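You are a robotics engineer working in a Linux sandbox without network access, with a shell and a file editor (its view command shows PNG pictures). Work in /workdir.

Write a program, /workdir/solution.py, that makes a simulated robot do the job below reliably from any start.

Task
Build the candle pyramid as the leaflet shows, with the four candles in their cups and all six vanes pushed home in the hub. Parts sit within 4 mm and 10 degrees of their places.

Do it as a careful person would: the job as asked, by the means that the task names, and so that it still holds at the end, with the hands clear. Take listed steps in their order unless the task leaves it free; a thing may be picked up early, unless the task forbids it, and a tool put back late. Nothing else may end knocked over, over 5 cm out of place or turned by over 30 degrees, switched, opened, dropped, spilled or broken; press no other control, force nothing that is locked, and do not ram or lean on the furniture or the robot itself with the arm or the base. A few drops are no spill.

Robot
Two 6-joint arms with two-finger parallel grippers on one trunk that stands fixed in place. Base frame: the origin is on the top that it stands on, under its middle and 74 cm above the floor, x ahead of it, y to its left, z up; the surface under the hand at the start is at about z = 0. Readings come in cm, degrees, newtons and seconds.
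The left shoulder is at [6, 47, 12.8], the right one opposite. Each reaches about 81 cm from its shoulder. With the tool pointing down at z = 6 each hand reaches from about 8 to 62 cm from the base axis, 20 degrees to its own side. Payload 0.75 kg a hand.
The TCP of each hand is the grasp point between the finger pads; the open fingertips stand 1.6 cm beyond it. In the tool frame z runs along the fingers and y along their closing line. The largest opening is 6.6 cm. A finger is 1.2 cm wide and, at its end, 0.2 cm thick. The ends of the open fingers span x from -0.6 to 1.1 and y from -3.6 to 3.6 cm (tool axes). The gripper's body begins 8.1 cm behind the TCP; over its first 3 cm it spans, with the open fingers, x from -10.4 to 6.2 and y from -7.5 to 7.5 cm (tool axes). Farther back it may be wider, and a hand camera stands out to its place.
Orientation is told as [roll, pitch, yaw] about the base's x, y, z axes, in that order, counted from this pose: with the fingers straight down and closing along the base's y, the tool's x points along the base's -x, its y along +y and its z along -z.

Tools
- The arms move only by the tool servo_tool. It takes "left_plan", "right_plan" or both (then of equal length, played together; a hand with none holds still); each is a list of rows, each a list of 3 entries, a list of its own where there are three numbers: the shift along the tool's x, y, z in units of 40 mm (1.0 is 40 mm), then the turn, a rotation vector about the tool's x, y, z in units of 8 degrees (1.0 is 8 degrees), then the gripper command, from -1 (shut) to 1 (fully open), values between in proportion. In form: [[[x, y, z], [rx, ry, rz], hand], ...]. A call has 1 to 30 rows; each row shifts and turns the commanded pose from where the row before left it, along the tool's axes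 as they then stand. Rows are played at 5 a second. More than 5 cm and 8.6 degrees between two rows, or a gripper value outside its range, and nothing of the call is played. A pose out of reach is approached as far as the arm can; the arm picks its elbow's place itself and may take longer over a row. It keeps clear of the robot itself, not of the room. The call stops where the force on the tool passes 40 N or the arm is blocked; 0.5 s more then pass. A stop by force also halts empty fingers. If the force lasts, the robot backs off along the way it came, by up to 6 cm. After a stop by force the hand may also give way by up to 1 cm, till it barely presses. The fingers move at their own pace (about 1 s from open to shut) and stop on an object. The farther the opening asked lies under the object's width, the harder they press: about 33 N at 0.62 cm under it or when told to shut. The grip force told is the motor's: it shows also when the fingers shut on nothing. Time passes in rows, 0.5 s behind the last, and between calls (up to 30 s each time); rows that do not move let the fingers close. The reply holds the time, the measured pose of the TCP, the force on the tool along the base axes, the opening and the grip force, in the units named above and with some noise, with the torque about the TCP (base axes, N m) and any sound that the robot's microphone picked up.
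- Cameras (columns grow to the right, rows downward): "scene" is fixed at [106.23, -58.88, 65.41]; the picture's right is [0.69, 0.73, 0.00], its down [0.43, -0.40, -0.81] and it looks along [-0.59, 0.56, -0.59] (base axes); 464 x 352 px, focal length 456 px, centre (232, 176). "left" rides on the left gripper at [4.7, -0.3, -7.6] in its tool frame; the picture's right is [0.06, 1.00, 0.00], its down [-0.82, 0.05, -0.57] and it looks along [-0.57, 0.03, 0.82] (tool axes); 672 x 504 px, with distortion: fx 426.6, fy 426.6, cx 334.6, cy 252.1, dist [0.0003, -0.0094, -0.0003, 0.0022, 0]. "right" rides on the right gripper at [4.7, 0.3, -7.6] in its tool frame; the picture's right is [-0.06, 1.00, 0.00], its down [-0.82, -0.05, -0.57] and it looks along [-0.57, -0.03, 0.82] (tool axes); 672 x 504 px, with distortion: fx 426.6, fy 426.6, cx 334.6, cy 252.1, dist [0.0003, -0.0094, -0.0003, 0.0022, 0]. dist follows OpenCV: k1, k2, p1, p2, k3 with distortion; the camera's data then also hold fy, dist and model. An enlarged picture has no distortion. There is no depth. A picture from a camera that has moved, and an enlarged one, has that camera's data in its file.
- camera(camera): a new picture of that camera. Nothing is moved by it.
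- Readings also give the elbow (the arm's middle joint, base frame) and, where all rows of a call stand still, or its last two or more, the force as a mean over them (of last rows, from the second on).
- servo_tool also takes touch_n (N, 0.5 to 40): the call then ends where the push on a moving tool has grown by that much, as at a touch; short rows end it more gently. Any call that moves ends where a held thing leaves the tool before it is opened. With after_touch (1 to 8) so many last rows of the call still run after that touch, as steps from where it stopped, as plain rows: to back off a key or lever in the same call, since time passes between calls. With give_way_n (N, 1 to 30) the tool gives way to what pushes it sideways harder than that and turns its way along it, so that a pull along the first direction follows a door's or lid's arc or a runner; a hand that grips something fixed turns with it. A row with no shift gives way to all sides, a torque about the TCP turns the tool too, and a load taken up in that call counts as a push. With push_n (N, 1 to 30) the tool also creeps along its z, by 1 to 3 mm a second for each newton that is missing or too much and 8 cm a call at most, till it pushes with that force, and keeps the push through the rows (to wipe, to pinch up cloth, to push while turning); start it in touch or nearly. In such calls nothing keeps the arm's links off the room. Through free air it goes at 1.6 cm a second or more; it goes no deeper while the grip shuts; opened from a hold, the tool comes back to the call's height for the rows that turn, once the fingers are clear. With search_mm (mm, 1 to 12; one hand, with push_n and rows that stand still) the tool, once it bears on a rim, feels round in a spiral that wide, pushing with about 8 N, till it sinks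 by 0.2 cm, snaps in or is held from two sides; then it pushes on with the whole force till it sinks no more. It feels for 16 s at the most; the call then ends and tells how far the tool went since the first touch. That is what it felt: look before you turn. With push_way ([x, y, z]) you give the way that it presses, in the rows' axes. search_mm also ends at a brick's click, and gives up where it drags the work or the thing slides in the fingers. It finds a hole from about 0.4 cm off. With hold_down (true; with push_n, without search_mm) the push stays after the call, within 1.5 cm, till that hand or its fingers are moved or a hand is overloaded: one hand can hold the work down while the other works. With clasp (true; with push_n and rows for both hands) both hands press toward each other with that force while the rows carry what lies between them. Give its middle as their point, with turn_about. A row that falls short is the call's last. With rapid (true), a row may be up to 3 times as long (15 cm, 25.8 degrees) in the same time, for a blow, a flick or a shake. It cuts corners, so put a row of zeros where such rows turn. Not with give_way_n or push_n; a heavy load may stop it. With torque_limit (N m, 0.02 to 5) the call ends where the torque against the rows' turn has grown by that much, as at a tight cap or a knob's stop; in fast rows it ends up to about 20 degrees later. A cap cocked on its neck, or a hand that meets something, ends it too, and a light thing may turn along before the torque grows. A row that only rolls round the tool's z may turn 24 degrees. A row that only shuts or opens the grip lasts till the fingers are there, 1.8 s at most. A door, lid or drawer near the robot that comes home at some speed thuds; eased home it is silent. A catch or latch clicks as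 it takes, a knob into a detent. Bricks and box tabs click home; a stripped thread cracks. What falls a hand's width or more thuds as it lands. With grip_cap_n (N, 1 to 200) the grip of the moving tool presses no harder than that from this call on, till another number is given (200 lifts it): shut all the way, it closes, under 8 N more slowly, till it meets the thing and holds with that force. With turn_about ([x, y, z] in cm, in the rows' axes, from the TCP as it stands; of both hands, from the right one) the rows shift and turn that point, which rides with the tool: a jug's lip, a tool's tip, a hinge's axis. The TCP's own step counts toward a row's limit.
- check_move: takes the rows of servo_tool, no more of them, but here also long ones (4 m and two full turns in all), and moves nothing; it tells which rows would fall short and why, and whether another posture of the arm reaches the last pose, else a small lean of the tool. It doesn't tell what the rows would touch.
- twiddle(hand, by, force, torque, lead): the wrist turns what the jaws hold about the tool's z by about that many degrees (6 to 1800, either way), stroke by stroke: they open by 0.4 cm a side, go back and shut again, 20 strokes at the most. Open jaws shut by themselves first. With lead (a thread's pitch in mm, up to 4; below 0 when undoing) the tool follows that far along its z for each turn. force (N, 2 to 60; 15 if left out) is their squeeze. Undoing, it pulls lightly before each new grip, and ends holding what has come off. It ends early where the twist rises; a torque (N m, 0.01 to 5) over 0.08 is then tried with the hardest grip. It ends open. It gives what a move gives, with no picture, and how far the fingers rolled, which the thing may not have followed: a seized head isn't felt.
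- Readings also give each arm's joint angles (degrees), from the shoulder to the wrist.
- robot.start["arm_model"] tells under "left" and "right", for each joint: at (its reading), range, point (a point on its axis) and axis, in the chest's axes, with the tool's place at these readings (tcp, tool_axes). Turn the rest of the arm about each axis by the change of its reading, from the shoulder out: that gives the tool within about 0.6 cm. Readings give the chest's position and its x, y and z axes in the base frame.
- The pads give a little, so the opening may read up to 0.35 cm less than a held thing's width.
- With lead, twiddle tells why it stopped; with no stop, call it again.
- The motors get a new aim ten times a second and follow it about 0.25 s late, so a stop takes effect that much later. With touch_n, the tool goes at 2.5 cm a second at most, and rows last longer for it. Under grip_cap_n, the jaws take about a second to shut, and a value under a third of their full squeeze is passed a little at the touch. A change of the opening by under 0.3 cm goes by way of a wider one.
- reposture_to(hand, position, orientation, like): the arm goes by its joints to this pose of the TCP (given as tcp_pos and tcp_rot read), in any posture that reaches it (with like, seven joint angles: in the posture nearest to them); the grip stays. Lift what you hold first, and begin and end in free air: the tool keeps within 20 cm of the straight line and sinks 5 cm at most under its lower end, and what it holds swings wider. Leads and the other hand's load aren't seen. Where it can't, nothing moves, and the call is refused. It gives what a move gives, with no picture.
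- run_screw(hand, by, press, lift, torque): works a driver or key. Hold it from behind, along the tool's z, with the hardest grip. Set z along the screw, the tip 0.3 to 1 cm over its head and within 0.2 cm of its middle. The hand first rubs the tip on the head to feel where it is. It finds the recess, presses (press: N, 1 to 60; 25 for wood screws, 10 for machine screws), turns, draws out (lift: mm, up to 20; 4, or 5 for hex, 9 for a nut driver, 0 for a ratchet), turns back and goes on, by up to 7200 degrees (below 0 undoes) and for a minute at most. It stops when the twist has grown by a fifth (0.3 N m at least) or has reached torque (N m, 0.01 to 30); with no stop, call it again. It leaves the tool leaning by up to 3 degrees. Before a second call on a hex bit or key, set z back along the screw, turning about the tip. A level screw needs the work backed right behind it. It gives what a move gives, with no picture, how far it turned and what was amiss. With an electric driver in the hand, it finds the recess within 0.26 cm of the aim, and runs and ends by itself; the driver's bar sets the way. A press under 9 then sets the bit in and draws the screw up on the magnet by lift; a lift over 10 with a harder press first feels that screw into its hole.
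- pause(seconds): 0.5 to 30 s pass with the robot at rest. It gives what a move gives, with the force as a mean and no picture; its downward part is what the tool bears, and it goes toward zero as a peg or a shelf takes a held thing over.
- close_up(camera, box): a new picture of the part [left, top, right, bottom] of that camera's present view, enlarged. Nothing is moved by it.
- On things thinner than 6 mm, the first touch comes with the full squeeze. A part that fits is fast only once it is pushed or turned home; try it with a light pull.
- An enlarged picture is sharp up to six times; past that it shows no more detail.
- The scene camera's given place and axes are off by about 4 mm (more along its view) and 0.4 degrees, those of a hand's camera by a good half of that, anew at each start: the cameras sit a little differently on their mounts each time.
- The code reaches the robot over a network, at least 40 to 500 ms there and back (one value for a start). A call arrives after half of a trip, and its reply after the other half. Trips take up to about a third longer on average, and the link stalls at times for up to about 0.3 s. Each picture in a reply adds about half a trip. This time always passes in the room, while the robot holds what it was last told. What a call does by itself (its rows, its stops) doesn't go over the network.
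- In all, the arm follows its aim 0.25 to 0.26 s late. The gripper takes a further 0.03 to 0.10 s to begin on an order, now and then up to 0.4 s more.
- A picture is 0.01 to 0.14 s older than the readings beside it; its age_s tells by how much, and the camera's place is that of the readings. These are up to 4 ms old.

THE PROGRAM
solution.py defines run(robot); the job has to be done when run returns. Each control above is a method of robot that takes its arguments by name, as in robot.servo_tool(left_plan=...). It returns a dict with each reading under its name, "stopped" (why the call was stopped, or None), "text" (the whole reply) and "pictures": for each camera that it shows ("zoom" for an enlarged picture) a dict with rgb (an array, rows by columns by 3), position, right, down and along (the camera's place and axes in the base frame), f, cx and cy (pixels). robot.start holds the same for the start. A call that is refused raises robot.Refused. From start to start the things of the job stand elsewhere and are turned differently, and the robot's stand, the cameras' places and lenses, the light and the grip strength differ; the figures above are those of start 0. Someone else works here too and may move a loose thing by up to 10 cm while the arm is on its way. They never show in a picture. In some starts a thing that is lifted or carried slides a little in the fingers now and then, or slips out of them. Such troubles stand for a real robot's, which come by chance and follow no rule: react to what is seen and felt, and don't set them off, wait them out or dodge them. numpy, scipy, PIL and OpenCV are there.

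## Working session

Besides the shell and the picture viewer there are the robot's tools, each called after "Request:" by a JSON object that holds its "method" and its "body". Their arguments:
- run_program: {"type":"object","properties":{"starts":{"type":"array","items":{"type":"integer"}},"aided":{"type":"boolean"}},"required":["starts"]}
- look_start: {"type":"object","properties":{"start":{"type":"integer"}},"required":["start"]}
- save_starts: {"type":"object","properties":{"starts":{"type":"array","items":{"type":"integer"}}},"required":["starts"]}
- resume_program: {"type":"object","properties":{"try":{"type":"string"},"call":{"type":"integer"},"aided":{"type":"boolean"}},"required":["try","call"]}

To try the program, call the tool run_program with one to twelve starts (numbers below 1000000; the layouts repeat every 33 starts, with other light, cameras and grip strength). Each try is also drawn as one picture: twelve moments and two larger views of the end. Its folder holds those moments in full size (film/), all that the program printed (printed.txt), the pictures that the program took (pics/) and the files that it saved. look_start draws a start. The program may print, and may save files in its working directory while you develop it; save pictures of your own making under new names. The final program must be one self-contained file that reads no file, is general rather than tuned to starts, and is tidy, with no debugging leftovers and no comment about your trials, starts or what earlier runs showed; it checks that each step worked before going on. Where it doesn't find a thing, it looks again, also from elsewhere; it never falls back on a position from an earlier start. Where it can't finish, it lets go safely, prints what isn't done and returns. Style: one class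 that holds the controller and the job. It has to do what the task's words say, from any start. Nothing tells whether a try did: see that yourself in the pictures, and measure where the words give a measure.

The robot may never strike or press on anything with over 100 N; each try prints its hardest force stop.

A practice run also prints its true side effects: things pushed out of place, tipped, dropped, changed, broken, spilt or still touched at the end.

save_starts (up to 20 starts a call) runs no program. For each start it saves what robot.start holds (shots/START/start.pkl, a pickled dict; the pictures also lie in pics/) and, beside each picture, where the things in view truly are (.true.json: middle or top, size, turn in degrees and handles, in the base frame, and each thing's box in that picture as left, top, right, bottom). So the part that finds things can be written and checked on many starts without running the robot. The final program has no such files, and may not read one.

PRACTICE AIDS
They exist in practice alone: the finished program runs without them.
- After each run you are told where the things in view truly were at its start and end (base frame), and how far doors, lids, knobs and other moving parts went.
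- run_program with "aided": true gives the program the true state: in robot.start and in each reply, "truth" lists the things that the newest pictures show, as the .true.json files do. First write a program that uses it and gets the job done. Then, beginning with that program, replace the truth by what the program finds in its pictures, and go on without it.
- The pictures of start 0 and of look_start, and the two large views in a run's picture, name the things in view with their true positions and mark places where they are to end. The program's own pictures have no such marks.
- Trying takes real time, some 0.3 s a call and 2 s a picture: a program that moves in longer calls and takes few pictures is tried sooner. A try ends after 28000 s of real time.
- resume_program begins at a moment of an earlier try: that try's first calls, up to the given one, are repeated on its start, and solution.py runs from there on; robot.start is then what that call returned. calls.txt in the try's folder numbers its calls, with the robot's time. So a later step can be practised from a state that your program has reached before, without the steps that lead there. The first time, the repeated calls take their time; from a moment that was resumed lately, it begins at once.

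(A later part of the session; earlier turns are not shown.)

Request:
{"method": "run_program", "body": {"starts": [0,2,3,7,14,26,5,10], "aided": true}}

```text
start 0: the program ran to its end; ended at 1331 s after 896 calls; force stops 0; side effects: none; picture: runs/027_start0/film.png
truly, at the start (base frame, cm): pyramid foot middle [48.0, -2.0, 2.9], turned 90.0 degrees; tree turntable middle [62.0, -19.8, 3.8], turned 80.0 degrees; turned post middle [53.2, -33.5, 2.2], turned 29.0 degrees; turned post middle [58.2, -33.4, 2.2], turned 29.0 degrees; pyramid yoke middle [64.5, 5.7, 2.0], turned 121.0 degrees; brass shaft middle [47.2, -29.0, 2.6], turned -180.0 degrees; small beeswax candle middle [40.3, -38.1, 4.3], turned 90.0 degrees; small beeswax candle middle [40.2, -33.3, 4.3], turned 90.0 degrees; small beeswax candle middle [40.2, -28.5, 4.3], turned 90.0 degrees; small beeswax candle middle [40.2, -23.7, 4.3], turned 90.0 degrees; vane hub middle [40.6, -16.6, 4.4], turned 90.0 degrees; pyramid vane middle [44.1, 11.5, 2.1], turned 90.0 degrees; pyramid vane middle [44.1, 17.7, 2.1], turned 90.0 degrees; pyramid vane middle [44.0, 23.9, 2.1], turned 90.0 degrees; pyramid vane middle [44.0, 30.1, 2.1], turned 90.0 degrees; pyramid vane middle [58.1, 17.8, 2.1], turned 90.0 degrees
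truly, at the end (base frame, cm): pyramid foot middle [48.0, -2.0, 2.9], turned 90.0 degrees; tree turntable middle [48.2, -2.0, 5.6], turned 92.0 degrees; turned post middle [48.6, -8.2, 10.0], turned 0.0 degrees; turned post middle [48.5, 4.2, 10.0], turned 90.0 degrees; pyramid yoke middle [49.1, -1.9, 16.1], turned 91.0 degrees; brass shaft middle [48.7, -1.9, 11.5], turned -8.0 degrees; small beeswax candle middle [40.3, -38.1, 4.3], turned 90.0 degrees; small beeswax candle middle [40.2, -33.3, 4.3], turned 90.0 degrees; small beeswax candle middle [40.2, -28.5, 4.3], turned 90.0 degrees; small beeswax candle middle [40.2, -23.7, 4.3], turned 90.0 degrees; vane hub middle [49.6, -1.9, 20.5], turned -175.0 degrees; pyramid vane middle [52.3, 3.5, 20.9], turned -27.0 degrees; pyramid vane middle [46.3, 3.1, 21.5], turned 37.0 degrees; pyramid vane middle [47.0, -7.3, 21.5], turned 156.0 degrees; pyramid vane middle [43.7, -2.3, 21.8], turned 99.0 degrees; pyramid vane middle [53.0, -6.9, 20.9], turned -147.0 degrees
Not done: yoke, hub. Last trouble: the left arm cannot go straight there.

start 2: the program ran to its end; ended at 189 s after 189 calls; force stops 0; side effects: none; picture: runs/027_start2/film.png
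truly, at the start (base frame, cm): pyramid foot middle [50.5, 7.4, 2.9], turned 175.0 degrees; tree turntable middle [66.0, -12.1, 3.8], turned 108.0 degrees; turned post middle [59.0, -25.5, 2.2], turned 16.0 degrees; turned post middle [64.0, -25.4, 2.2], turned 16.0 degrees; pyramid yoke middle [67.3, 6.1, 2.0], turned 90.0 degrees; brass shaft middle [53.0, -21.0, 2.6], turned -180.0 degrees; small beeswax candle middle [46.0, -30.0, 4.3], turned 90.0 degrees; small beeswax candle middle [46.0, -25.2, 4.3], turned 90.0 degrees; small beeswax candle middle [46.0, -20.4, 4.3], turned 90.0 degrees; small beeswax candle middle [45.9, -15.6, 4.3], turned 90.0 degrees; vane hub middle [37.5, -29.3, 2.4], turned -81.0 degrees; pyramid vane middle [50.0, 19.5, 2.1], turned 90.0 degrees; pyramid vane middle [50.0, 25.7, 2.1], turned 90.0 degrees; pyramid vane middle [49.9, 31.9, 2.1], turned 90.0 degrees; pyramid vane middle [49.9, 38.1, 2.1], turned 90.0 degrees; pyramid vane middle [64.0, 25.8, 2.1], turned 90.0 degrees
truly, at the end (base frame, cm): pyramid foot middle [50.5, 7.4, 2.9], turned 175.0 degrees; tree turntable middle [50.4, 7.4, 5.4], turned 176.0 degrees; turned post middle [56.7, 6.9, 10.0], turned 76.0 degrees; turned post middle [71.6, -22.3, 2.2], turned 179.0 degrees; pyramid yoke middle [67.3, 6.1, 2.0], turned 90.0 degrees; brass shaft middle [53.0, -21.0, 2.6], turned -180.0 degrees; small beeswax candle middle [46.0, -30.0, 4.3], turned 90.0 degrees; small beeswax candle middle [46.0, -25.2, 4.3], turned 90.0 degrees; small beeswax candle middle [46.0, -20.4, 4.3], turned 90.0 degrees; small beeswax candle middle [45.9, -15.6, 4.3], turned 90.0 degrees; vane hub middle [37.5, -29.3, 2.4], turned -81.0 degrees; pyramid vane middle [50.0, 19.5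, 2.1], turned 90.0 degrees; pyramid vane middle [50.0, 25.7, 2.1], turned 90.0 degrees; pyramid vane middle [49.9, 31.9, 2.1], turned 90.0 degrees; pyramid vane middle [49.9, 38.1, 2.1], turned 90.0 degrees; pyramid vane middle [64.0, 25.8, 2.1], turned 90.0 degrees
Not done: post, yoke, shaft, hub, vane, vane, vane, vane, vane, vane. Last trouble: no hand can bring the post to its seat.

start 3: the program ran to its end; ended at 971 s after 710 calls; force stops 0; side effects: none; picture: runs/027_start3/film.png
truly, at the start (base frame, cm): pyramid foot middle [48.1, -6.3, 2.9], turned 10.0 degrees; tree turntable middle [64.9, -29.3, 3.8], turned -116.0 degrees; turned post middle [52.5, -36.8, 2.2], turned 75.0 degrees; turned post middle [57.5, -36.9, 2.2], turned 75.0 degrees; pyramid yoke middle [66.1, 0.4, 2.0], turned -118.0 degrees; brass shaft middle [46.6, -32.2, 2.6], turned 179.0 degrees; small beeswax candle middle [39.4, -41.2, 4.3], turned 89.0 degrees; small beeswax candle middle [39.5, -36.4, 4.3], turned 89.0 degrees; small beeswax candle middle [39.6, -31.6, 4.3], turned 89.0 degrees; small beeswax candle middle [39.6, -26.8, 4.3], turned 89.0 degrees; vane hub middle [33.0, -31.6, 3.0], turned 94.0 degrees; pyramid vane middle [44.3, 8.3, 2.1], turned 89.0 degrees; pyramid vane middle [44.4, 14.5, 2.1], turned 89.0 degrees; pyramid vane middle [44.4, 20.7, 2.1], turned 89.0 degrees; pyramid vane middle [44.5, 26.9, 2.1], turned 89.0 degrees; pyramid vane middle [58.4, 14.3, 2.1], turned 89.0 degrees
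truly, at the end (base frame, cm): pyramid foot middle [48.1, -6.3, 2.9], turned 10.0 degrees; tree turntable middle [48.1, -6.3, 5.4], turned -170.0 degrees; turned post middle [54.3, -5.3, 10.0], turned 10.0 degrees; turned post middle [42.0, -7.3, 10.0], turned 11.0 degrees; pyramid yoke middle [48.2, -6.3, 16.1], turned -170.0 degrees; brass shaft middle [48.2, -6.3, 11.5], turned 104.0 degrees; small beeswax candle middle [39.4, -41.2, 4.3], turned 89.0 degrees; small beeswax candle middle [39.5, -36.4, 4.3], turned 89.0 degrees; small beeswax candle middle [39.6, -31.6, 4.3], turned 89.0 degrees; small beeswax candle middle [39.6, -26.8, 4.3], turned 89.0 degrees; vane hub middle [48.4, -6.4, 20.6], turned 167.0 degrees; pyramid vane middle [46.7, -0.6, 21.3], turned 17.0 degrees; pyramid vane middle [54.2, -7.9, 21.1], turned -104.0 degrees; pyramid vane middle [44.4, -10.8, 21.4], turned 141.0 degrees; pyramid vane middle [42.5, -5.1, 21.5], turned 82.0 degrees; pyramid vane middle [52.6, -2.1, 21.2], turned -44.0 degrees
The pyramid is built.

start 7: the program ran to its end; ended at 1048 s after 602 calls; force stops 0; side effects: none; picture: runs/027_start7/film.png
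truly, at the start (base frame, cm): pyramid foot middle [47.7, 1.7, 2.9], turned 90.0 degrees; tree turntable middle [63.9, -16.7, 3.8], turned -167.0 degrees; turned post middle [52.6, -29.9, 2.2], turned 40.0 degrees; turned post middle [57.6, -29.9, 2.2], turned 40.0 degrees; pyramid yoke middle [64.2, -2.7, 2.0], turned 133.0 degrees; brass shaft middle [46.7, -25.3, 2.6], turned 180.0 degrees; small beeswax candle middle [39.6, -34.3, 4.3], turned 90.0 degrees; small beeswax candle middle [39.6, -29.5, 4.3], turned 90.0 degrees; small beeswax candle middle [39.6, -24.7, 4.3], turned 90.0 degrees; small beeswax candle middle [39.7, -19.9, 4.3], turned 90.0 degrees; vane hub middle [43.8, -11.5, 4.4], turned 86.0 degrees; pyramid vane middle [44.0, 15.2, 2.1], turned 90.0 degrees; pyramid vane middle [44.0, 21.4, 2.1], turned 90.0 degrees; pyramid vane middle [44.0, 27.6, 2.1], turned 90.0 degrees; pyramid vane middle [44.0, 33.8, 2.1], turned 90.0 degrees; pyramid vane middle [58.0, 21.3, 2.1], turned 90.0 degrees
truly, at the end (base frame, cm): pyramid foot middle [47.7, 1.7, 2.9], turned 90.0 degrees; tree turntable middle [47.8, 1.6, 5.4], turned -90.0 degrees; turned post middle [47.8, 7.9, 10.0], turned 90.0 degrees; turned post middle [47.7, -4.6, 10.0], turned 90.0 degrees; pyramid yoke middle [47.7, 1.7, 16.1], turned 90.0 degrees; brass shaft middle [47.7, 1.6, 11.5], turned 20.0 degrees; small beeswax candle middle [39.6, -34.3, 4.3], turned 90.0 degrees; small beeswax candle middle [39.6, -29.5, 4.3], turned 90.0 degrees; small beeswax candle middle [39.6, -24.7, 4.3], turned 90.0 degrees; small beeswax candle middle [39.7, -19.9, 4.3], turned 90.0 degrees; vane hub middle [43.7, -8.8, 3.9], turned 114.0 degrees; pyramid vane middle [44.0, 15.2, 2.1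], turned 90.0 degrees; pyramid vane middle [44.0, 21.4, 2.1], turned 90.0 degrees; pyramid vane middle [44.0, 27.6, 2.1], turned 90.0 degrees; pyramid vane middle [44.0, 33.8, 2.1], turned 90.0 degrees; pyramid vane middle [58.0, 21.3, 2.1], turned 90.0 degrees
Not done: hub, vane, vane, vane, vane, vane, vane. Last trouble: the hub is not to be found.

start 14: the program ran to its end; ended at 754 s after 584 calls; force stops 0; side effects: none; picture: runs/027_start14/film.png
truly, at the start (base frame, cm): pyramid foot middle [49.6, 4.4, 2.9], turned 91.0 degrees; tree turntable middle [67.5, -22.2, 3.8], turned -178.0 degrees; turned post middle [54.9, -27.1, 2.2], turned 62.0 degrees; turned post middle [59.9, -27.0, 2.2], turned 62.0 degrees; pyramid yoke middle [65.0, -11.3, 2.0], turned -27.0 degrees; brass shaft middle [48.9, -22.6, 2.6], turned -179.0 degrees; small beeswax candle middle [42.0, -31.7, 4.3], turned 91.0 degrees; small beeswax candle middle [41.9, -26.9, 4.3], turned 91.0 degrees; small beeswax candle middle [41.9, -22.1, 4.3], turned 91.0 degrees; small beeswax candle middle [41.8, -17.3, 4.3], turned 91.0 degrees; vane hub middle [33.5, -23.6, 2.4], turned -84.0 degrees; pyramid vane middle [45.7, 17.9, 2.1], turned 91.0 degrees; pyramid vane middle [45.6, 24.1, 2.1], turned 91.0 degrees; pyramid vane middle [45.6, 30.3, 2.1], turned 91.0 degrees; pyramid vane middle [45.5, 36.5, 2.1], turned 91.0 degrees; pyramid vane middle [59.6, 24.2, 2.1], turned 91.0 degrees
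truly, at the end (base frame, cm): pyramid foot middle [49.6, 4.4, 2.9], turned 91.0 degrees; tree turntable middle [49.7, 4.4, 5.4], turned -91.0 degrees; turned post middle [49.7, -1.8, 10.0], turned 90.0 degrees; turned post middle [49.6, 10.6, 10.0], turned 89.0 degrees; pyramid yoke middle [49.6, 4.3, 16.1], turned 91.0 degrees; brass shaft middle [49.6, 4.3, 11.5], turned 74.0 degrees; small beeswax candle middle [42.0, -31.7, 4.3], turned 91.0 degrees; small beeswax candle middle [41.9, -26.9, 4.3], turned 91.0 degrees; small beeswax candle middle [41.9, -22.1, 4.3], turned 91.0 degrees; small beeswax candle middle [41.8, -17.3, 4.3], turned 91.0 degrees; vane hub middle [49.7, 4.2, 20.6], turned 14.0 degrees; pyramid vane middle [48.2, -1.6, 21.4], turned 170.0 degrees; pyramid vane middle [55.6, 5.6, 21.2], turned -77.0 degrees; pyramid vane middle [51.4, 10.0, 21.3], turned -16.0 degrees; pyramid vane middle [45.5, 8.5, 21.4], turned 47.0 degrees; pyramid vane middle [53.8, -0.2, 21.2], turned -137.0 degrees
The pyramid is built.

start 26: the program ran to its end; ended at 837 s after 603 calls; force stops 0; side effects: none; picture: runs/027_start26/film.png
truly, at the start (base frame, cm): pyramid foot middle [42.8, 6.0, 2.9], turned -2.0 degrees; tree turntable middle [34.8, -31.4, 3.5], turned -177.0 degrees; turned post middle [54.4, -25.1, 2.2], turned 16.0 degrees; turned post middle [59.4, -25.1, 2.2], turned 16.0 degrees; pyramid yoke middle [62.3, 6.5, 2.0], turned 91.0 degrees; brass shaft middle [48.4, -20.8, 2.6], turned -179.0 degrees; small beeswax candle middle [41.5, -29.9, 4.3], turned 91.0 degrees; small beeswax candle middle [41.4, -25.1, 4.3], turned 91.0 degrees; small beeswax candle middle [41.4, -20.3, 4.3], turned 91.0 degrees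; small beeswax candle middle [41.3, -15.5, 4.3], turned 91.0 degrees; vane hub middle [61.0, -8.1, 4.4], turned -111.0 degrees; pyramid vane middle [44.8, 19.7, 2.1], turned 91.0 degrees; pyramid vane middle [44.7, 25.9, 2.1], turned 91.0 degrees; pyramid vane middle [44.6, 32.1, 2.1], turned 91.0 degrees; pyramid vane middle [44.4, 38.3, 2.1], turned 91.0 degrees; pyramid vane middle [58.7, 26.1, 2.1], turned 91.0 degrees
truly, at the end (base frame, cm): pyramid foot middle [42.9, 6.0, 2.9], turned -2.0 degrees; tree turntable middle [42.9, 6.1, 5.4], turned 8.0 degrees; turned post middle [36.7, 6.3, 10.0], turned 88.0 degrees; turned post middle [49.1, 5.8, 10.0], turned 88.0 degrees; pyramid yoke middle [42.9, 6.1, 16.1], turned 178.0 degrees; brass shaft middle [42.9, 6.1, 11.5], turned 78.0 degrees; small beeswax candle middle [41.5, -29.9, 4.3], turned 91.0 degrees; small beeswax candle middle [41.4, -25.1, 4.3], turned 91.0 degrees; small beeswax candle middle [41.4, -20.3, 4.3], turned 91.0 degrees; small beeswax candle middle [41.3, -15.5, 4.3], turned 91.0 degrees; vane hub middle [43.2, -5.8, 4.4], turned -89.0 degrees; pyramid vane middle [44.8, 19.7, 2.1], turned 91.0 degrees; pyramid vane middle [44.7, 25.9, 2.1], turned 91.0 degrees; pyramid vane middle [44.6, 32.1, 2.1], turned 91.0 degrees; pyramid vane middle [44.4, 38.3, 2.1], turned 91.0 degrees; pyramid vane middle [58.7, 26.1, 2.1], turned 91.0 degrees
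Not done: hub, vane, vane, vane, vane, vane, vane. Last trouble: the hub cannot be seen well enough at its seat.

start 5: the program ran to its end; ended at 372 s after 235 calls; force stops 0; side effects: none; picture: runs/027_start5/film.png
truly, at the start (base frame, cm): pyramid foot middle [49.0, 5.0, 2.9], turned 90.0 degrees; tree turntable middle [66.9, -13.7, 3.8], turned -178.0 degrees; turned post middle [54.0, -26.5, 2.2], turned 31.0 degrees; turned post middle [59.0, -26.5, 2.2], turned 31.0 degrees; pyramid yoke middle [69.6, 21.7, 1.5], turned 85.0 degrees; brass shaft middle [48.0, -22.0, 2.6], turned 180.0 degrees; small beeswax candle middle [41.0, -31.0, 4.3], turned 90.0 degrees; small beeswax candle middle [41.0, -26.2, 4.3], turned 90.0 degrees; small beeswax candle middle [41.0, -21.4, 4.3], turned 90.0 degrees; small beeswax candle middle [41.0, -16.6, 4.3], turned 90.0 degrees; vane hub middle [41.5, -9.5, 4.4], turned 90.0 degrees; pyramid vane middle [45.2, 18.5, 2.1], turned 90.0 degrees; pyramid vane middle [45.2, 24.7, 2.1], turned 90.0 degrees; pyramid vane middle [45.2, 30.9, 2.1], turned 90.0 degrees; pyramid vane middle [45.2, 37.1, 2.1], turned 90.0 degrees; pyramid vane middle [59.2, 24.7, 2.1], turned 90.0 degrees
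truly, at the end (base frame, cm): pyramid foot middle [49.0, 5.0, 2.9], turned 90.0 degrees; tree turntable middle [49.0, 5.1, 5.4], turned -90.0 degrees; turned post middle [49.0, -1.2, 10.0], turned 90.0 degrees; turned post middle [49.0, 11.2, 10.0], turned 90.0 degrees; pyramid yoke middle [71.4, 22.1, 0.6], turned 89.0 degrees; brass shaft middle [48.0, -22.0, 2.6], turned -180.0 degrees; small beeswax candle middle [41.0, -31.0, 4.3], turned 90.0 degrees; small beeswax candle middle [41.0, -26.2, 4.3], turned 90.0 degrees; small beeswax candle middle [41.0, -21.4, 4.3], turned 90.0 degrees; small beeswax candle middle [41.0, -16.6, 4.3], turned 90.0 degrees; vane hub middle [41.5, -9.5, 4.4], turned 90.0 degrees; pyramid vane middle [45.2, 18.5, 2.1], turned 90.0 degrees; pyramid vane middle [45.2, 24.7, 2.1], turned 90.0 degrees; pyramid vane middle [45.2, 30.9, 2.1], turned 90.0 degrees; pyramid vane middle [45.2, 37.1, 2.1], turned 90.0 degrees; pyramid vane middle [59.2, 24.7, 2.1], turned 90.0 degrees
Not done: yoke, shaft, hub, vane, vane, vane, vane, vane, vane. Last trouble: no hand can bring the yoke to its seat.

start 10: the program ran to its end; ended at 1142 s after 712 calls; force stops 0; side effects: none; picture: runs/027_start10/film.png
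truly, at the start (base frame, cm): pyramid foot middle [49.2, 5.9, 2.9], turned 89.0 degrees; tree turntable middle [55.4, -11.5, 3.8], turned 141.0 degrees; turned post middle [53.6, -25.7, 2.2], turned 22.0 degrees; turned post middle [58.6, -25.8, 2.2], turned 22.0 degrees; pyramid yoke middle [65.9, 5.7, 2.0], turned 47.0 degrees; brass shaft middle [47.7, -21.1, 2.6], turned 179.0 degrees; small beeswax candle middle [40.5, -30.0, 4.3], turned 89.0 degrees; small beeswax candle middle [40.6, -25.2, 4.3], turned 89.0 degrees; small beeswax candle middle [40.7, -20.4, 4.3], turned 89.0 degrees; small beeswax candle middle [40.7, -15.6, 4.3], turned 89.0 degrees; vane hub middle [41.4, -8.5, 4.4], turned 89.0 degrees; pyramid vane middle [45.6, 19.5, 2.1], turned 89.0 degrees; pyramid vane middle [45.7, 25.7, 2.1], turned 89.0 degrees; pyramid vane middle [45.8, 31.9, 2.1], turned 89.0 degrees; pyramid vane middle [46.0, 38.1, 2.1], turned 89.0 degrees; pyramid vane middle [59.7, 25.4, 2.1], turned 89.0 degrees
truly, at the end (base frame, cm): pyramid foot middle [49.2, 5.9, 2.9], turned 89.0 degrees; tree turntable middle [49.2, 5.9, 5.4], turned -90.0 degrees; turned post middle [49.3, 12.1, 10.0], turned 88.0 degrees; turned post middle [49.1, -0.3, 10.0], turned -2.0 degrees; pyramid yoke middle [49.2, 6.0, 16.1], turned 89.0 degrees; brass shaft middle [49.2, 6.0, 11.5], turned 13.0 degrees; small beeswax candle middle [40.5, -29.9, 4.3], turned 89.0 degrees; small beeswax candle middle [40.6, -25.1, 4.3], turned 89.0 degrees; small beeswax candle middle [40.7, -20.3, 4.3], turned 89.0 degrees; small beeswax candle middle [40.7, -15.5, 4.3], turned 89.0 degrees; vane hub middle [49.3, 6.1, 20.6], turned -23.0 degrees; pyramid vane middle [48.7, 12.1, 21.2],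 turned 6.0 degrees; pyramid vane middle [43.8, 8.6, 21.3], turned 66.0 degrees; pyramid vane middle [54.2, 9.6, 21.1], turned -54.0 degrees; pyramid vane middle [44.5, 2.5, 21.4], turned 129.0 degrees; pyramid vane middle [54.8, 3.6, 21.2], turned -114.0 degrees
The pyramid is built.
```

```bash
cd /workdir; for s in 0 3 14 10; do echo == $s; grep "TROUBLE\|plan \|prepare.*(\|LOST\|TEXT\|CRASH\|review\| turn \|rotor\|hard" runs/027_start$s/log.txt | grep -v look | cut -c1-150 | awk '/plan hub/{c=1} c || /TROUBLE|TEXT/'; tail -1 runs/027_start$s/log.txt; done
```

```text
== 0
[62 106s] TROUBLE the post is not where it was
[230 356s] plan hub right 0.94 direct
[272 432s] TROUBLE the hub cannot be seen well enough at its seat
[353 548s] TROUBLE the hub cannot be seen well enough at its seat
[375 578s] plan vane left 0.11 direct
[375 578s] plan hub left 0.83 direct
[450 706s] TROUBLE the hub cannot be seen well enough at its seat
[497 781s] plan vane left 0.11 direct
[542 845s] plan vane left 0.24 direct
[625 948s] plan vane left 0.1 direct
[625 948s] turn -60.01 left 0.05
[631 967s] rotor [0.45] -57.82
[631 967s] plan vane left 0.1 direct
[676 1026s] plan vane left 1.58 direct
[676 1026s] turn -70.0 left 0.11
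[683 1047s] rotor [0.86] -118.43
[683 1047s] plan vane left 1.58 direct
[742 1120s] plan vane left 1.41 direct
[742 1120s] turn -70.0 left -0.04
[748 1137s] rotor [1.08] 178.3
[748 1137s] plan vane left 1.41 direct
[801 1197s] plan vane left 1.54 direct
[801 1197s] turn -54.34 left -0.37
[807 1213s] rotor [1.37] 123.93
[807 1213s] plan vane left 1.55 direct
[881 1309s] TROUBLE the left arm cannot go straight there
[885 1325s] rotor [1.79] 124.75
[896 1325s] STEP 12 cpu 169 real 3172 MB 378
== 3
[241 330s] plan hub right 0.94 direct
[283 394s] plan vane left 0.31 direct
[359 479s] plan vane left 0.18 direct
[359 479s] turn 58.67 right 0.35
[367 501s] rotor [0.44] -83.65
[367 501s] plan vane left 0.17 direct
[438 584s] plan vane left 0.36 direct
[438 584s] turn 63.96 right -0.39
[444 597s] rotor [0.7] -24.94
[444 597s] plan vane left 0.36 direct
[539 697s] plan vane left 0.17 direct
[539 697s] turn 58.78 right 0.07
[545 713s] rotor [0.99] 36.41
[545 713s] plan vane left 0.17 direct
[573 751s] review hub (True, True, True) 1.63
[574 751s] rotor [1.22] 37.2
[579 764s] plan vane left 0.84 direct
[579 764s] turn 62.18 right 0.22
[585 778s] rotor [1.42] 96.59
[585 778s] plan vane left 0.84 direct
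[642 850s] review hub (True, True, True) 1.81
[643 850s] rotor [1.59] 97.85
[648 863s] plan vane left 0.78 direct
[648 863s] turn 70.0 right 0.24
[654 877s] rotor [1.81] 166.61
[654 877s] plan vane left 0.77 direct
[700 937s] review hub (True, True, True) 1.07
[701 937s] rotor [2.07] 166.82
[707 956s] STEP 12 cpu 141 real 2082 MB 388
== 14
[226 289s] plan hub right 1.01 direct
[276 358s] plan vane left 0.13 direct
[334 428s] plan vane left 0.13 direct
[375 477s] plan vane left 0.09 direct
[428 535s] plan vane left 0.88 direct
[428 535s] turn 70.0 left 0.01
[434 550s] rotor [0.96] 64.17
[434 550s] plan vane left 0.88 direct
[468 592s] review hub (True, True, True) 1.55
[469 592s] rotor [0.89] 64.03
[474 601s] plan vane left 0.82 direct
[474 601s] turn 70.0 left 0.39
[482 618s] rotor [0.99] 130.64
[482 618s] plan vane left 0.82 direct
[529 667s] plan vane left 1.02 direct
[529 667s] turn 70.0 right -0.01
[535 684s] rotor [1.15] -164.08
[535 684s] plan vane left 1.02 direct
[581 736s] STEP 12 cpu 130 real 1656 MB 205
== 10
[234 395s] plan hub right 1.5 direct
[273 460s] plan vane left 0.08 direct
[315 531s] plan vane left 0.08 direct
[359 595s] plan vane left 0.11 direct
[470 751s] TROUBLE the vane does not go in
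[474 766s] rotor [0.57] 113.94
[509 807s] plan vane left 1.05 direct
[509 807s] turn -70.0 left -0.43
[515 827s] rotor [1.11] 48.65
[515 827s] plan vane left 1.05 direct
[526 848s] route is hard left 1 [1.32 1.5 ] 2
[526 848s] route is hard left 1 [1.32 1.5 ] 2
[603 943s] review hub (True, True, True) 1.02
[604 943s] rotor [1.42] 49.59
[609 955s] plan vane left 0.92 direct
[609 955s] turn -70.0 left -0.25
[615 971s] rotor [1.43] -16.94
[615 971s] plan vane left 0.92 direct
[646 1021s] review hub (True, True, True) 1.01
[647 1021s] rotor [1.88] -18.03
[652 1032s] plan vane left 0.69 direct
[652 1032s] turn -70.0 left -0.39
[658 1047s] rotor [1.74] -83.27
[658 1047s] plan vane left 0.69 direct
[703 1113s] review shaft (None, None, None) 0.29
[710 1132s] STEP 12 cpu 159 real 2494 MB 365
```

View /workdir/runs/027_start0/film.png

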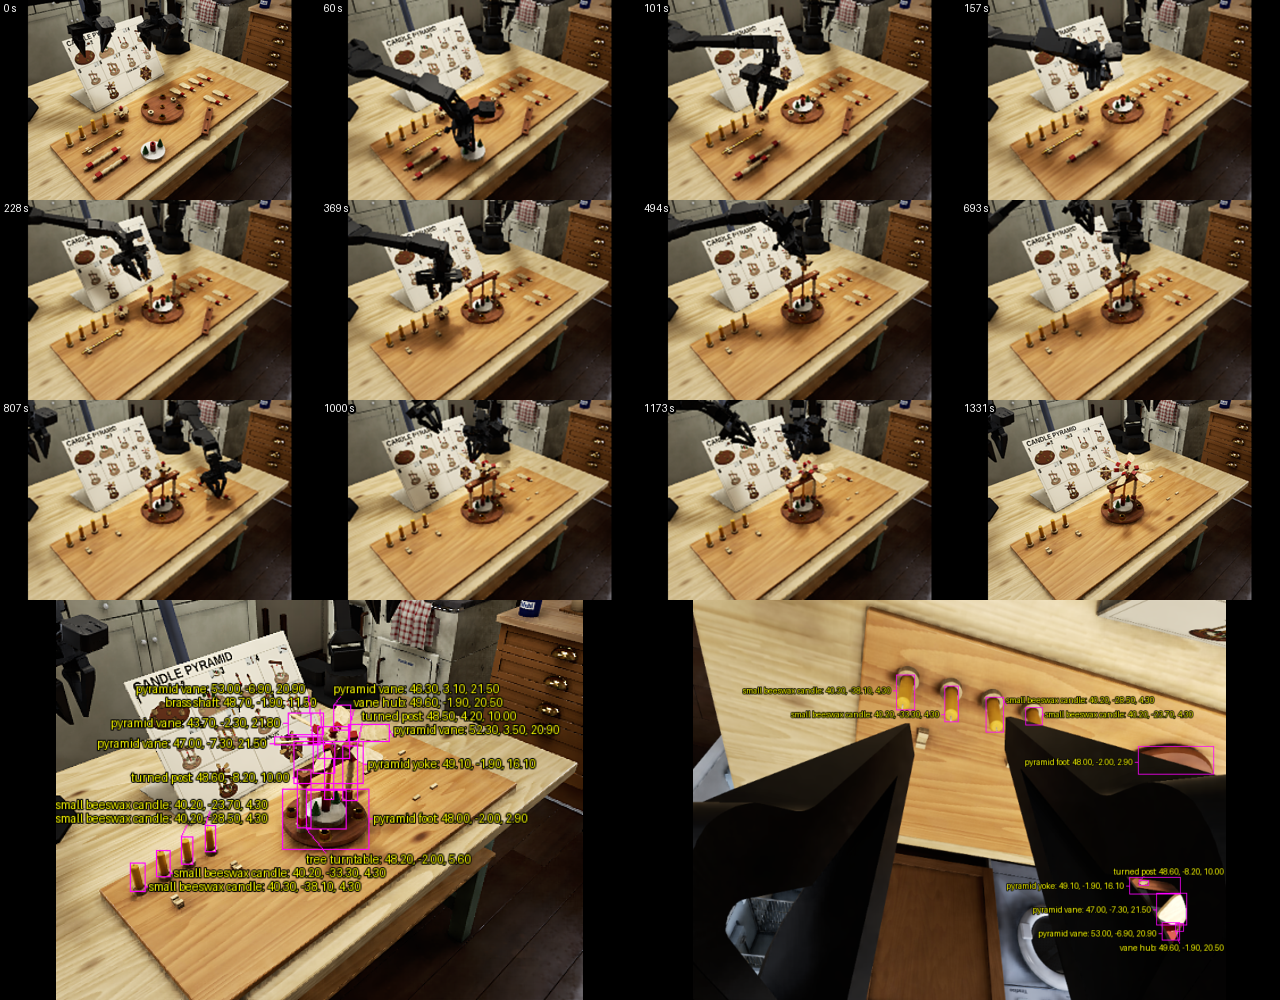

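```bash
cd /workdir; awk '/plan hub/{c=1} c' runs/027_start0/log.txt | awk '/^\[(2[3-7][0-9]) /' | cut -c1-170;  grep "TRUTH" runs/027_start0/log.txt | grep -o "^\[[0-9]* \|hub \[[^]]*\] t[0-9]*\|shaft \[[^]]*\] t[0-9]*" | tr '\n' ' ' | sed 's/\[\([0-9]*\)  /\n\1 /g' | awk 'NF>2 && $1>280' | awk 'NR%3==0' | cut -c1-90
```

```text
[230 356s] plan hub right 0.94 direct
[233 373s]   look right f427 hub+.80/z.7/s.6
[234 373s]   look scene f2550 hub+.76/z1.8/s.3
[234 373s] moved [ 0.03 -0.   -0.09] [-0.09 -0.1  -0.02]
[235 376s]   home_in [ 0.15 -0.14  0.08]
[236 378s]   home_in [ 0.1  -0.04  0.03]
[237 379s] gripped hub 1.51 1.55 33.4
[239 381s]   look right f427 hub+.81/z.3/s.5
[242 390s]   look right f427 hub+.77/z.2/s.5
[243 390s]   look scene f2356 shaf+.95/z1.2/s.7 hub+.75/z2.7/s.5
[243 390s]   doubt [0.16 0.13 0.06]
[245 393s]   look left f798 shaf+.95/z1.9/s.7 hub+.85/z1.5/s.5
[245 393s]   doubt [0.07 0.07 0.04]
[247 396s]   look left f798 shaf+.88/z.6/s.5 hub+.86/z1.8/s.5
[247 396s]   doubt [0.05 0.06 0.04]
[247 396s] TRUTH shaft [48.0, -1.9, 11.5] t0 d[ 0.09 -0.13 -0.03] | hub [48.0, -1.8, 24.0] t1 d[-0.02 -0.    0.15] | 
[249 398s]   home_in [-0.09  0.02 -0.  ]
[250 399s] peck hub 2.4 [1.58 0.06] [11.0, 9.9, 3.0]
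[251 399s]   look right f427 hub+.78/z.7/s.5
[252 399s]   look scene f2380 shaf?.93/z.3/s.3 hub+.76/z1.4/s.5
[253 399s]   look left f817 shaf?.67/z.2/s.2 hub+.89/z1.5/s.5
[253 399s]   doubt [0.38 0.39 0.06]
[255 403s]   look left f1014 shaf?.84/z.2/s.3 hub+.86/z1.6/s.5
[255 403s]   doubt [0.38 0.39 0.06]
[257 407s]   look left f1017 shaf+.90/z.2/s.5 hub+.85/z1.5/s.5
[257 407s]   doubt [0.19 0.32 0.06]
[259 413s]   look left f647 shaf+.92/z.7/s.5 hub+.84/z1.8/s.5
[259 413s]   doubt [0.1  0.08 0.06]
[259 413s] TRUTH shaft [48.0, -2.0, 11.5] t0 d[ 0.12 -0.05 -0.  ] | hub [48.0, -2.1, 22.3] t0 d[ 0.01 -0.01  0.16] | 
[259 413s] seen [1.86 0.08]
[261 416s]   look right f427 hub+.77/z.4/s.5
[262 416s]   look scene f2404 shaf?.83/z.5/s.2 hub+.74/z1.4/s.5
[263 416s]   look left f654 shaf?.99/z.9/s.3 hub+.85/z2.2/s.5
[263 416s]   doubt [0.4  0.39 0.06]
[265 421s]   look left f656 shaf?.99/z.2/s.1 hub+.80/z1.5/s.5
[265 421s]   doubt [0.4  0.39 0.06]
[267 424s]   look left f824 shaf?.99/z.5/s.2 hub+.88/z1.7/s.5
[267 424s]   doubt [0.4  0.39 0.06]
[269 427s]   look left f1022 shaf?.95/z.1/s.2 hub+.84/z1.5/s.5
[269 427s]   doubt [0.4  0.39 0.06]
[271 430s]   look left f1023 shaf+.98/z.2/s.4 hub+.85/z1.4/s.5
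[271 430s]   doubt! [0.29 0.3  0.06]
[272 432s] TROUBLE the hub cannot be seen well enough at its seat
[272 432s] STEP 5 cpu 63 real 938 MB 378
321 shaft [48.0, -1.9, 11.5] t0 hub [49.2, -2.4, 23.8] t4 
404 shaft [48.0, -1.9, 11.5] t0 hub [48.1, -1.8, 22.1] t1 
437 shaft [48.1, -1.9, 11.5] t1 hub [48.1, -1.8, 22.4] t1 
492 shaft [48.1, -1.9, 11.5] t1 hub [48.2, -1.8, 20.6] t1 
520 hub [48.6, -2.0, 20.6] t1 
537 hub [48.4, -2.1, 20.6] t1 
569 hub [48.4, -2.4, 20.6] t1 
588 hub [47.9, -1.9, 20.6] t2 
616 hub [47.9, -1.9, 20.6] t1 
646 hub [48.0, -1.8, 20.6] t2 
667 hub [48.6, -1.8, 20.6] t3 
697 hub [48.5, -1.5, 20.6] t4 
718 hub [49.0, -1.8, 20.6] t4 
737 hub [48.8, -1.8, 20.6] t4 
768 hub [49.0, -1.7, 20.6] t4 
785 hub [49.0, -1.9, 20.6] t5 
801 hub [48.4, -1.8, 20.6] t3 
834 hub [48.7, -1.9, 20.6] t4 
852 hub [49.3, -2.1, 20.6] t4 
871 hub [49.4, -1.8, 20.6] t6 
```

```bash
cd /workdir; for s in 0 3 14 10; do echo == $s; grep -B1 MISFIT runs/027_start$s/log.txt | grep -v "^--" | paste - - | tail -7 | sed 's/\[[0-9]* [0-9]*s\] MISFIT//; s/TRUTH//' | cut -c1-220; done; awk '/^\[(8[0-9][0-9]) /' runs/027_start0/log.txt | grep -v "doubt\|look" | cut -c1-170
```

```text
== 0
[230 356s]  yoke [48.0, -1.9, 16.1] t0 d[0.03 0.   0.08] | shaft [48.0, -1.9, 11.5] t0 d[ 0.06 -0.07  0.02] | 	 tu0.2 po0.1 po0.1 yo0.2 sh0.2
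[497 781s]  shaft [48.0, -1.9, 11.5] t0 d[ 0.23 -0.09  0.05] | hub [48.1, -1.9, 20.6] t0 d[ 0.05 -0.05  0.14] | 	 tu0.2 po0.3 po0.2 yo0.5 sh0.1 hu0.4
[542 845s]  hub [47.9, -1.9, 20.6] t1 d[ 0.17 -0.13  0.15] | vane [41.9, -2.0, 21.1] t89 d[ 0.03 -0.12  0.13] | 	 hu0.5 va0.4
[625 948s]  hub [47.9, -1.9, 20.6] t2 d[ 0.08  0.17 -0.03] | vane [44.8, 3.3, 21.2] t88 d[ 0.04  0.12 -0.02] | 	 hu0.8 va0.5
[676 1026s]  hub [48.0, -1.8, 20.6] t2 d[ 0.1  -0.09  0.15] | vane [44.8, 3.3, 21.1] t90 d[-2.76 -5.47  0.31] | 	 hu0.5 va0.4
[742 1120s]  hub [48.2, -1.8, 20.6] t2 d[ 0.11 -0.08  0.16] | vane [42.2, -1.8, 21.4] t86 d[ 0.09 -0.12  0.18] | 	 hu0.3 va0.5
[801 1197s]  hub [48.4, -1.8, 20.6] t3 d[ 0.19 -0.14  0.15] | vane [42.5, -1.3, 21.6] t84 d[ 0.1  -0.14  0.14] | 	 hu0.3 va0.5
== 3
[283 394s]  shaft [48.1, -6.3, 11.5] t0 d[ 0.64 -0.06  0.04] | hub [48.1, -6.3, 20.6] t0 d[ 0.62 -0.12  0.09] | 	 tu0.1 po0.1 po0.1 yo0.3 sh0.1 hu0.3
[359 479s]  hub [48.0, -6.2, 20.6] t1 d[ 0.63 -0.13  0.1 ] | vane [42.3, -4.1, 21.1] t89 d[ 0.6  -0.13  0.13] | 	 hu0.2 va0.5
[438 584s]  hub [48.0, -6.3, 20.6] t1 d[ 0.69 -0.15  0.1 ] | vane [42.6, -3.8, 21.2] t88 d[ 0.56 -0.15  0.11] | 	 hu0.3 va0.5
[539 697s]  hub [48.2, -6.4, 20.6] t2 d[ 0.66 -0.27  0.12] | vane [42.5, -4.5, 21.4] t86 d[ 0.64 -0.2   0.07] | 	 hu0.8 va0.5
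[579 764s]  hub [48.3, -6.9, 20.6] t4 d[ 0.7  -0.22  0.13] | vane [43.4, -10.5, 21.1] t89 d[0.04 5.58 0.59] | 	 hu1.8 va0.5
[648 863s]  hub [48.4, -6.9, 20.6] t4 d[ 0.72 -0.26  0.16] | vane [42.8, -4.7, 21.6] t84 d[ 0.74 -0.27  0.1 ] | 	 hu2.0 va0.5
[707 956s]  vane [52.6, -2.1, 21.2] t88 d[ 0.71 -0.12  0.13] | vane [46.7, -0.6, 21.3] t87 d[ 0.73 -0.18  0.14] | 	 tu0.2 po0.1 po0.3 yo0.4 sh0.1 hu1.1 va0.5 va0.5 va0.5 va0.5 va0.5 va0.5
== 14
[276 358s]  shaft [49.6, 4.4, 11.5] t180 d[ 0.    0.06 -0.06] | hub [49.6, 4.4, 20.6] t0 d[-0.03  0.11  0.04] | 	 tu0.1 po0.3 po0.2 yo0.2 sh0.1 hu0.3
[334 428s]  hub [49.2, 4.5, 20.6] t3 d[-0.04  0.01  0.03] | vane [43.1, 4.4, 21.0] t91 d[-0.16  0.09  0.01] | 	 hu0.8 va0.6
[375 477s]  hub [49.3, 4.5, 20.6] t3 d[-0.14 -0.   -0.01] | vane [46.1, 9.6, 21.1] t89 d[-0.13  0.06 -0.01] | 	 hu0.8 va0.5
[428 535s]  hub [49.2, 4.6, 20.6] t3 d[-0.06  0.03  0.02] | vane [46.1, -0.5, 21.3] t87 d[-0.2  -0.04  0.03] | 	 hu0.8 va0.5
[474 601s]  hub [49.2, 3.9, 20.6] t4 d[-0.08  0.02  0.05] | vane [45.8, 8.8, 21.4] t86 d[-0.15  0.06  0.1 ] | 	 hu1.5 va0.5
[529 667s]  hub [49.5, 4.2, 20.6] t2 d[-0.11 -0.03  0.03] | vane [43.6, 2.8, 21.3] t87 d[1.75 5.88 0.15] | 	 hu0.7 va0.4
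[581 736s]  vane [51.4, 10.0, 21.3] t87 d[-0.02  0.01  0.05] | vane [45.5, 8.5, 21.4] t86 d[-0.16  0.06  0.06] | 	 tu0.1 po0.1 po0.1 yo0.4 sh0.2 hu0.7 va0.5 va0.5 va0.5 va0.6 va0.5 va0.5
== 10
[273 460s]  shaft [49.1, 5.9, 11.5] t180 d[ 0.27 -0.12 -0.02] | hub [49.2, 6.0, 20.6] t0 d[ 0.15 -0.19  0.09] | 	 tu0.3 po0.2 po0.3 yo0.3 sh0.2 hu0.4
[315 531s]  hub [49.1, 5.9, 20.6] t0 d[ 0.18 -0.19  0.04] | vane [43.1, 6.0, 21.2] t88 d[ 0.07 -0.13  0.05] | 	 hu0.6 va0.4
[359 595s]  hub [49.1, 6.0, 20.6] t1 d[ 0.17 -0.21  0.08] | vane [43.0, 6.2, 21.2] t89 d[3.34 4.89 0.05] | 	 hu0.6 va0.5
[509 807s]  hub [48.8, 6.2, 20.6] t3 d[ 0.18 -0.21  0.05] | vane [45.3, 1.3, 21.4] t86 d[ 0.17 -0.25  0.01] | 	 hu0.9 va0.5
[609 955s]  hub [49.1, 6.6, 20.6] t4 d[ 0.19 -0.23  0.1 ] | vane [45.2, 2.0, 21.5] t85 d[ 0.18 -0.21  0.2 ] | 	 hu1.1 va0.5
[652 1032s]  hub [49.2, 6.5, 20.6] t4 d[ 0.26 -0.14  0.12] | vane [44.8, 2.6, 21.6] t84 d[ 0.19 -0.28  0.13] | 	 hu1.0 va0.4
[710 1132s]  vane [43.8, 8.6, 21.3] t88 d[ 0.21 -0.18  0.04] | vane [44.5, 2.5, 21.4] t86 d[ 0.19 -0.21  0.1 ] | 	 tu0.2 po0.1 po0.2 yo0.1 sh0.3 hu0.1 va0.5 va0.5 va0.5 va0.5 va0.5 va0.4
[801 1197s] TRUTH hub [48.4, -1.8, 20.6] t3 d[ 0.19 -0.14  0.15] | vane [42.5, -1.3, 21.6] t84 d[ 0.1  -0.14  0.14] | 
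[801 1197s] MISFIT hu0.3 va0.5
[801 1197s] STEP 11 cpu 147 real 2886 MB 378
[801 1197s] plan vane left 1.54 direct
[801 1197s] turn -54.34 left -0.37
[803 1205s]   home_in [-0.14 -0.12  0.05]
[807 1213s] rotor [1.37] 123.93
[807 1213s] STEP 11 cpu 149 real 2912 MB 378
[807 1213s] plan vane left 1.55 direct
[810 1220s] moved [-0.06 -0.07 -0.03] [ 0.33 -0.1   0.19]
[811 1222s]   home_in [ 0.01 -0.11  0.16]
[812 1224s]   home_in [ 0.03 -0.02  0.03]
[813 1226s] gripped vane 1.29 1.4 33.0
[820 1236s] TRUTH hub [48.6, -1.8, 20.6] t4 d[ 0.18 -0.08  0.14] | vane [40.3, -2.2, 22.4] t79 d[ 0.04 -0.1   0.1 ] | 
[822 1240s]   home_in [-0.03  0.15 -0.09]
[824 1242s]   home_in [ 0.01 -0.02  0.02]
[825 1244s] peck vane 1.3 [0.96 0.13] [-8.6, 8.0, -4.8]
[828 1244s] TRUTH hub [49.0, -1.9, 20.6] t3 d[ 0.06 -0.06  0.12] | vane [41.9, -2.3, 22.1] t79 d[ 0.08 -0.08  0.13] | 
[828 1244s] seen [1.21 0.12]
[834 1251s] TRUTH hub [48.7, -1.9, 20.6] t4 d[ 0.18 -0.1   0.15] | vane [40.8, -2.3, 22.3] t78 d[ 0.15 -0.1   0.18] | 
[835 1253s]   home_in [0.   0.06 0.03]
[836 1254s] peck vane 1.3 [0.93 0.17] [-10.2, 9.8, -3.7]
[839 1254s] TRUTH hub [49.1, -2.0, 20.6] t4 d[ 0.14 -0.1   0.12] | vane [42.1, -2.3, 22.1] t79 d[ 0.04 -0.16  0.15] | 
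[839 1254s] seen [1.23 0.1 ]
[847 1263s] TRUTH hub [48.7, -2.0, 20.6] t4 d[ 0.23 -0.1   0.16] | vane [41.1, -2.5, 22.9] t78 d[ 0.05 -0.15  0.11] | 
[848 1267s]   home_in [-0.02 -0.01 -0.12]
[849 1269s] peck vane 1.3 [0.86 0.14] [2.4, -2.6, 2.6]
[852 1269s] TRUTH hub [49.3, -2.1, 20.6] t4 d[ 0.08 -0.04  0.1 ] | vane [42.1, -2.5, 22.1] t77 d[ 0.1  -0.07  0.15] | 
[852 1269s] seen [1.31 0.18]
[860 1286s] TRUTH hub [49.2, -1.9, 20.6] t5 d[ 0.05 -0.13  0.15] | vane [41.3, -2.7, 22.7] t77 d[ 0.1  -0.01  0.17] | 
[861 1288s]   home_in [0.01 0.05 0.08]
[862 1290s] peck vane 1.3 [0.92 0.18] [-9.5, 9.3, -5.3]
[865 1290s] TRUTH hub [49.5, -2.0, 20.6] t5 d[ 0.06 -0.08  0.11] | vane [42.5, -2.6, 22.3] t77 d[ 0.09 -0.07  0.2 ] | 
[865 1290s] seen [1.16 0.05]
[871 1298s] TRUTH hub [49.4, -1.8, 20.6] t6 d[ 0.2  -0.11  0.11] | vane [41.5, -2.6, 22.6] t77 d[ 0.06 -0.07  0.15] | 
[872 1300s]   home_in [ 0.01 -0.03  0.02]
[873 1302s] peck vane 1.3 [0.73 0.09] [-9.6, 9.4, -4.8]
[876 1302s] TRUTH hub [49.4, -1.9, 20.6] t6 d[ 0.2  -0.08  0.11] | vane [43.0, -2.3, 22.4] t76 d[ 0.1  -0.12  0.19] | 
[876 1302s] seen [0.74 0.09]
[880 1305s] TRUTH hub [49.6, -2.0, 20.5] t4 d[ 0.15 -0.09  0.19] | vane [43.8, -2.4, 22.1] t75 d[ 0.13 -0.11  0.17] | 
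[880 1305s] in [-0.    0.04] [-6.5, 5.2, -3.0]
[881 1309s] TROUBLE the left arm cannot go straight there
[881 1309s] STEP 12 cpu 166 real 3140 MB 378
[885 1325s] rotor [1.79] 124.75
[896 1325s] STEP 12 cpu 169 real 3172 MB 378
```

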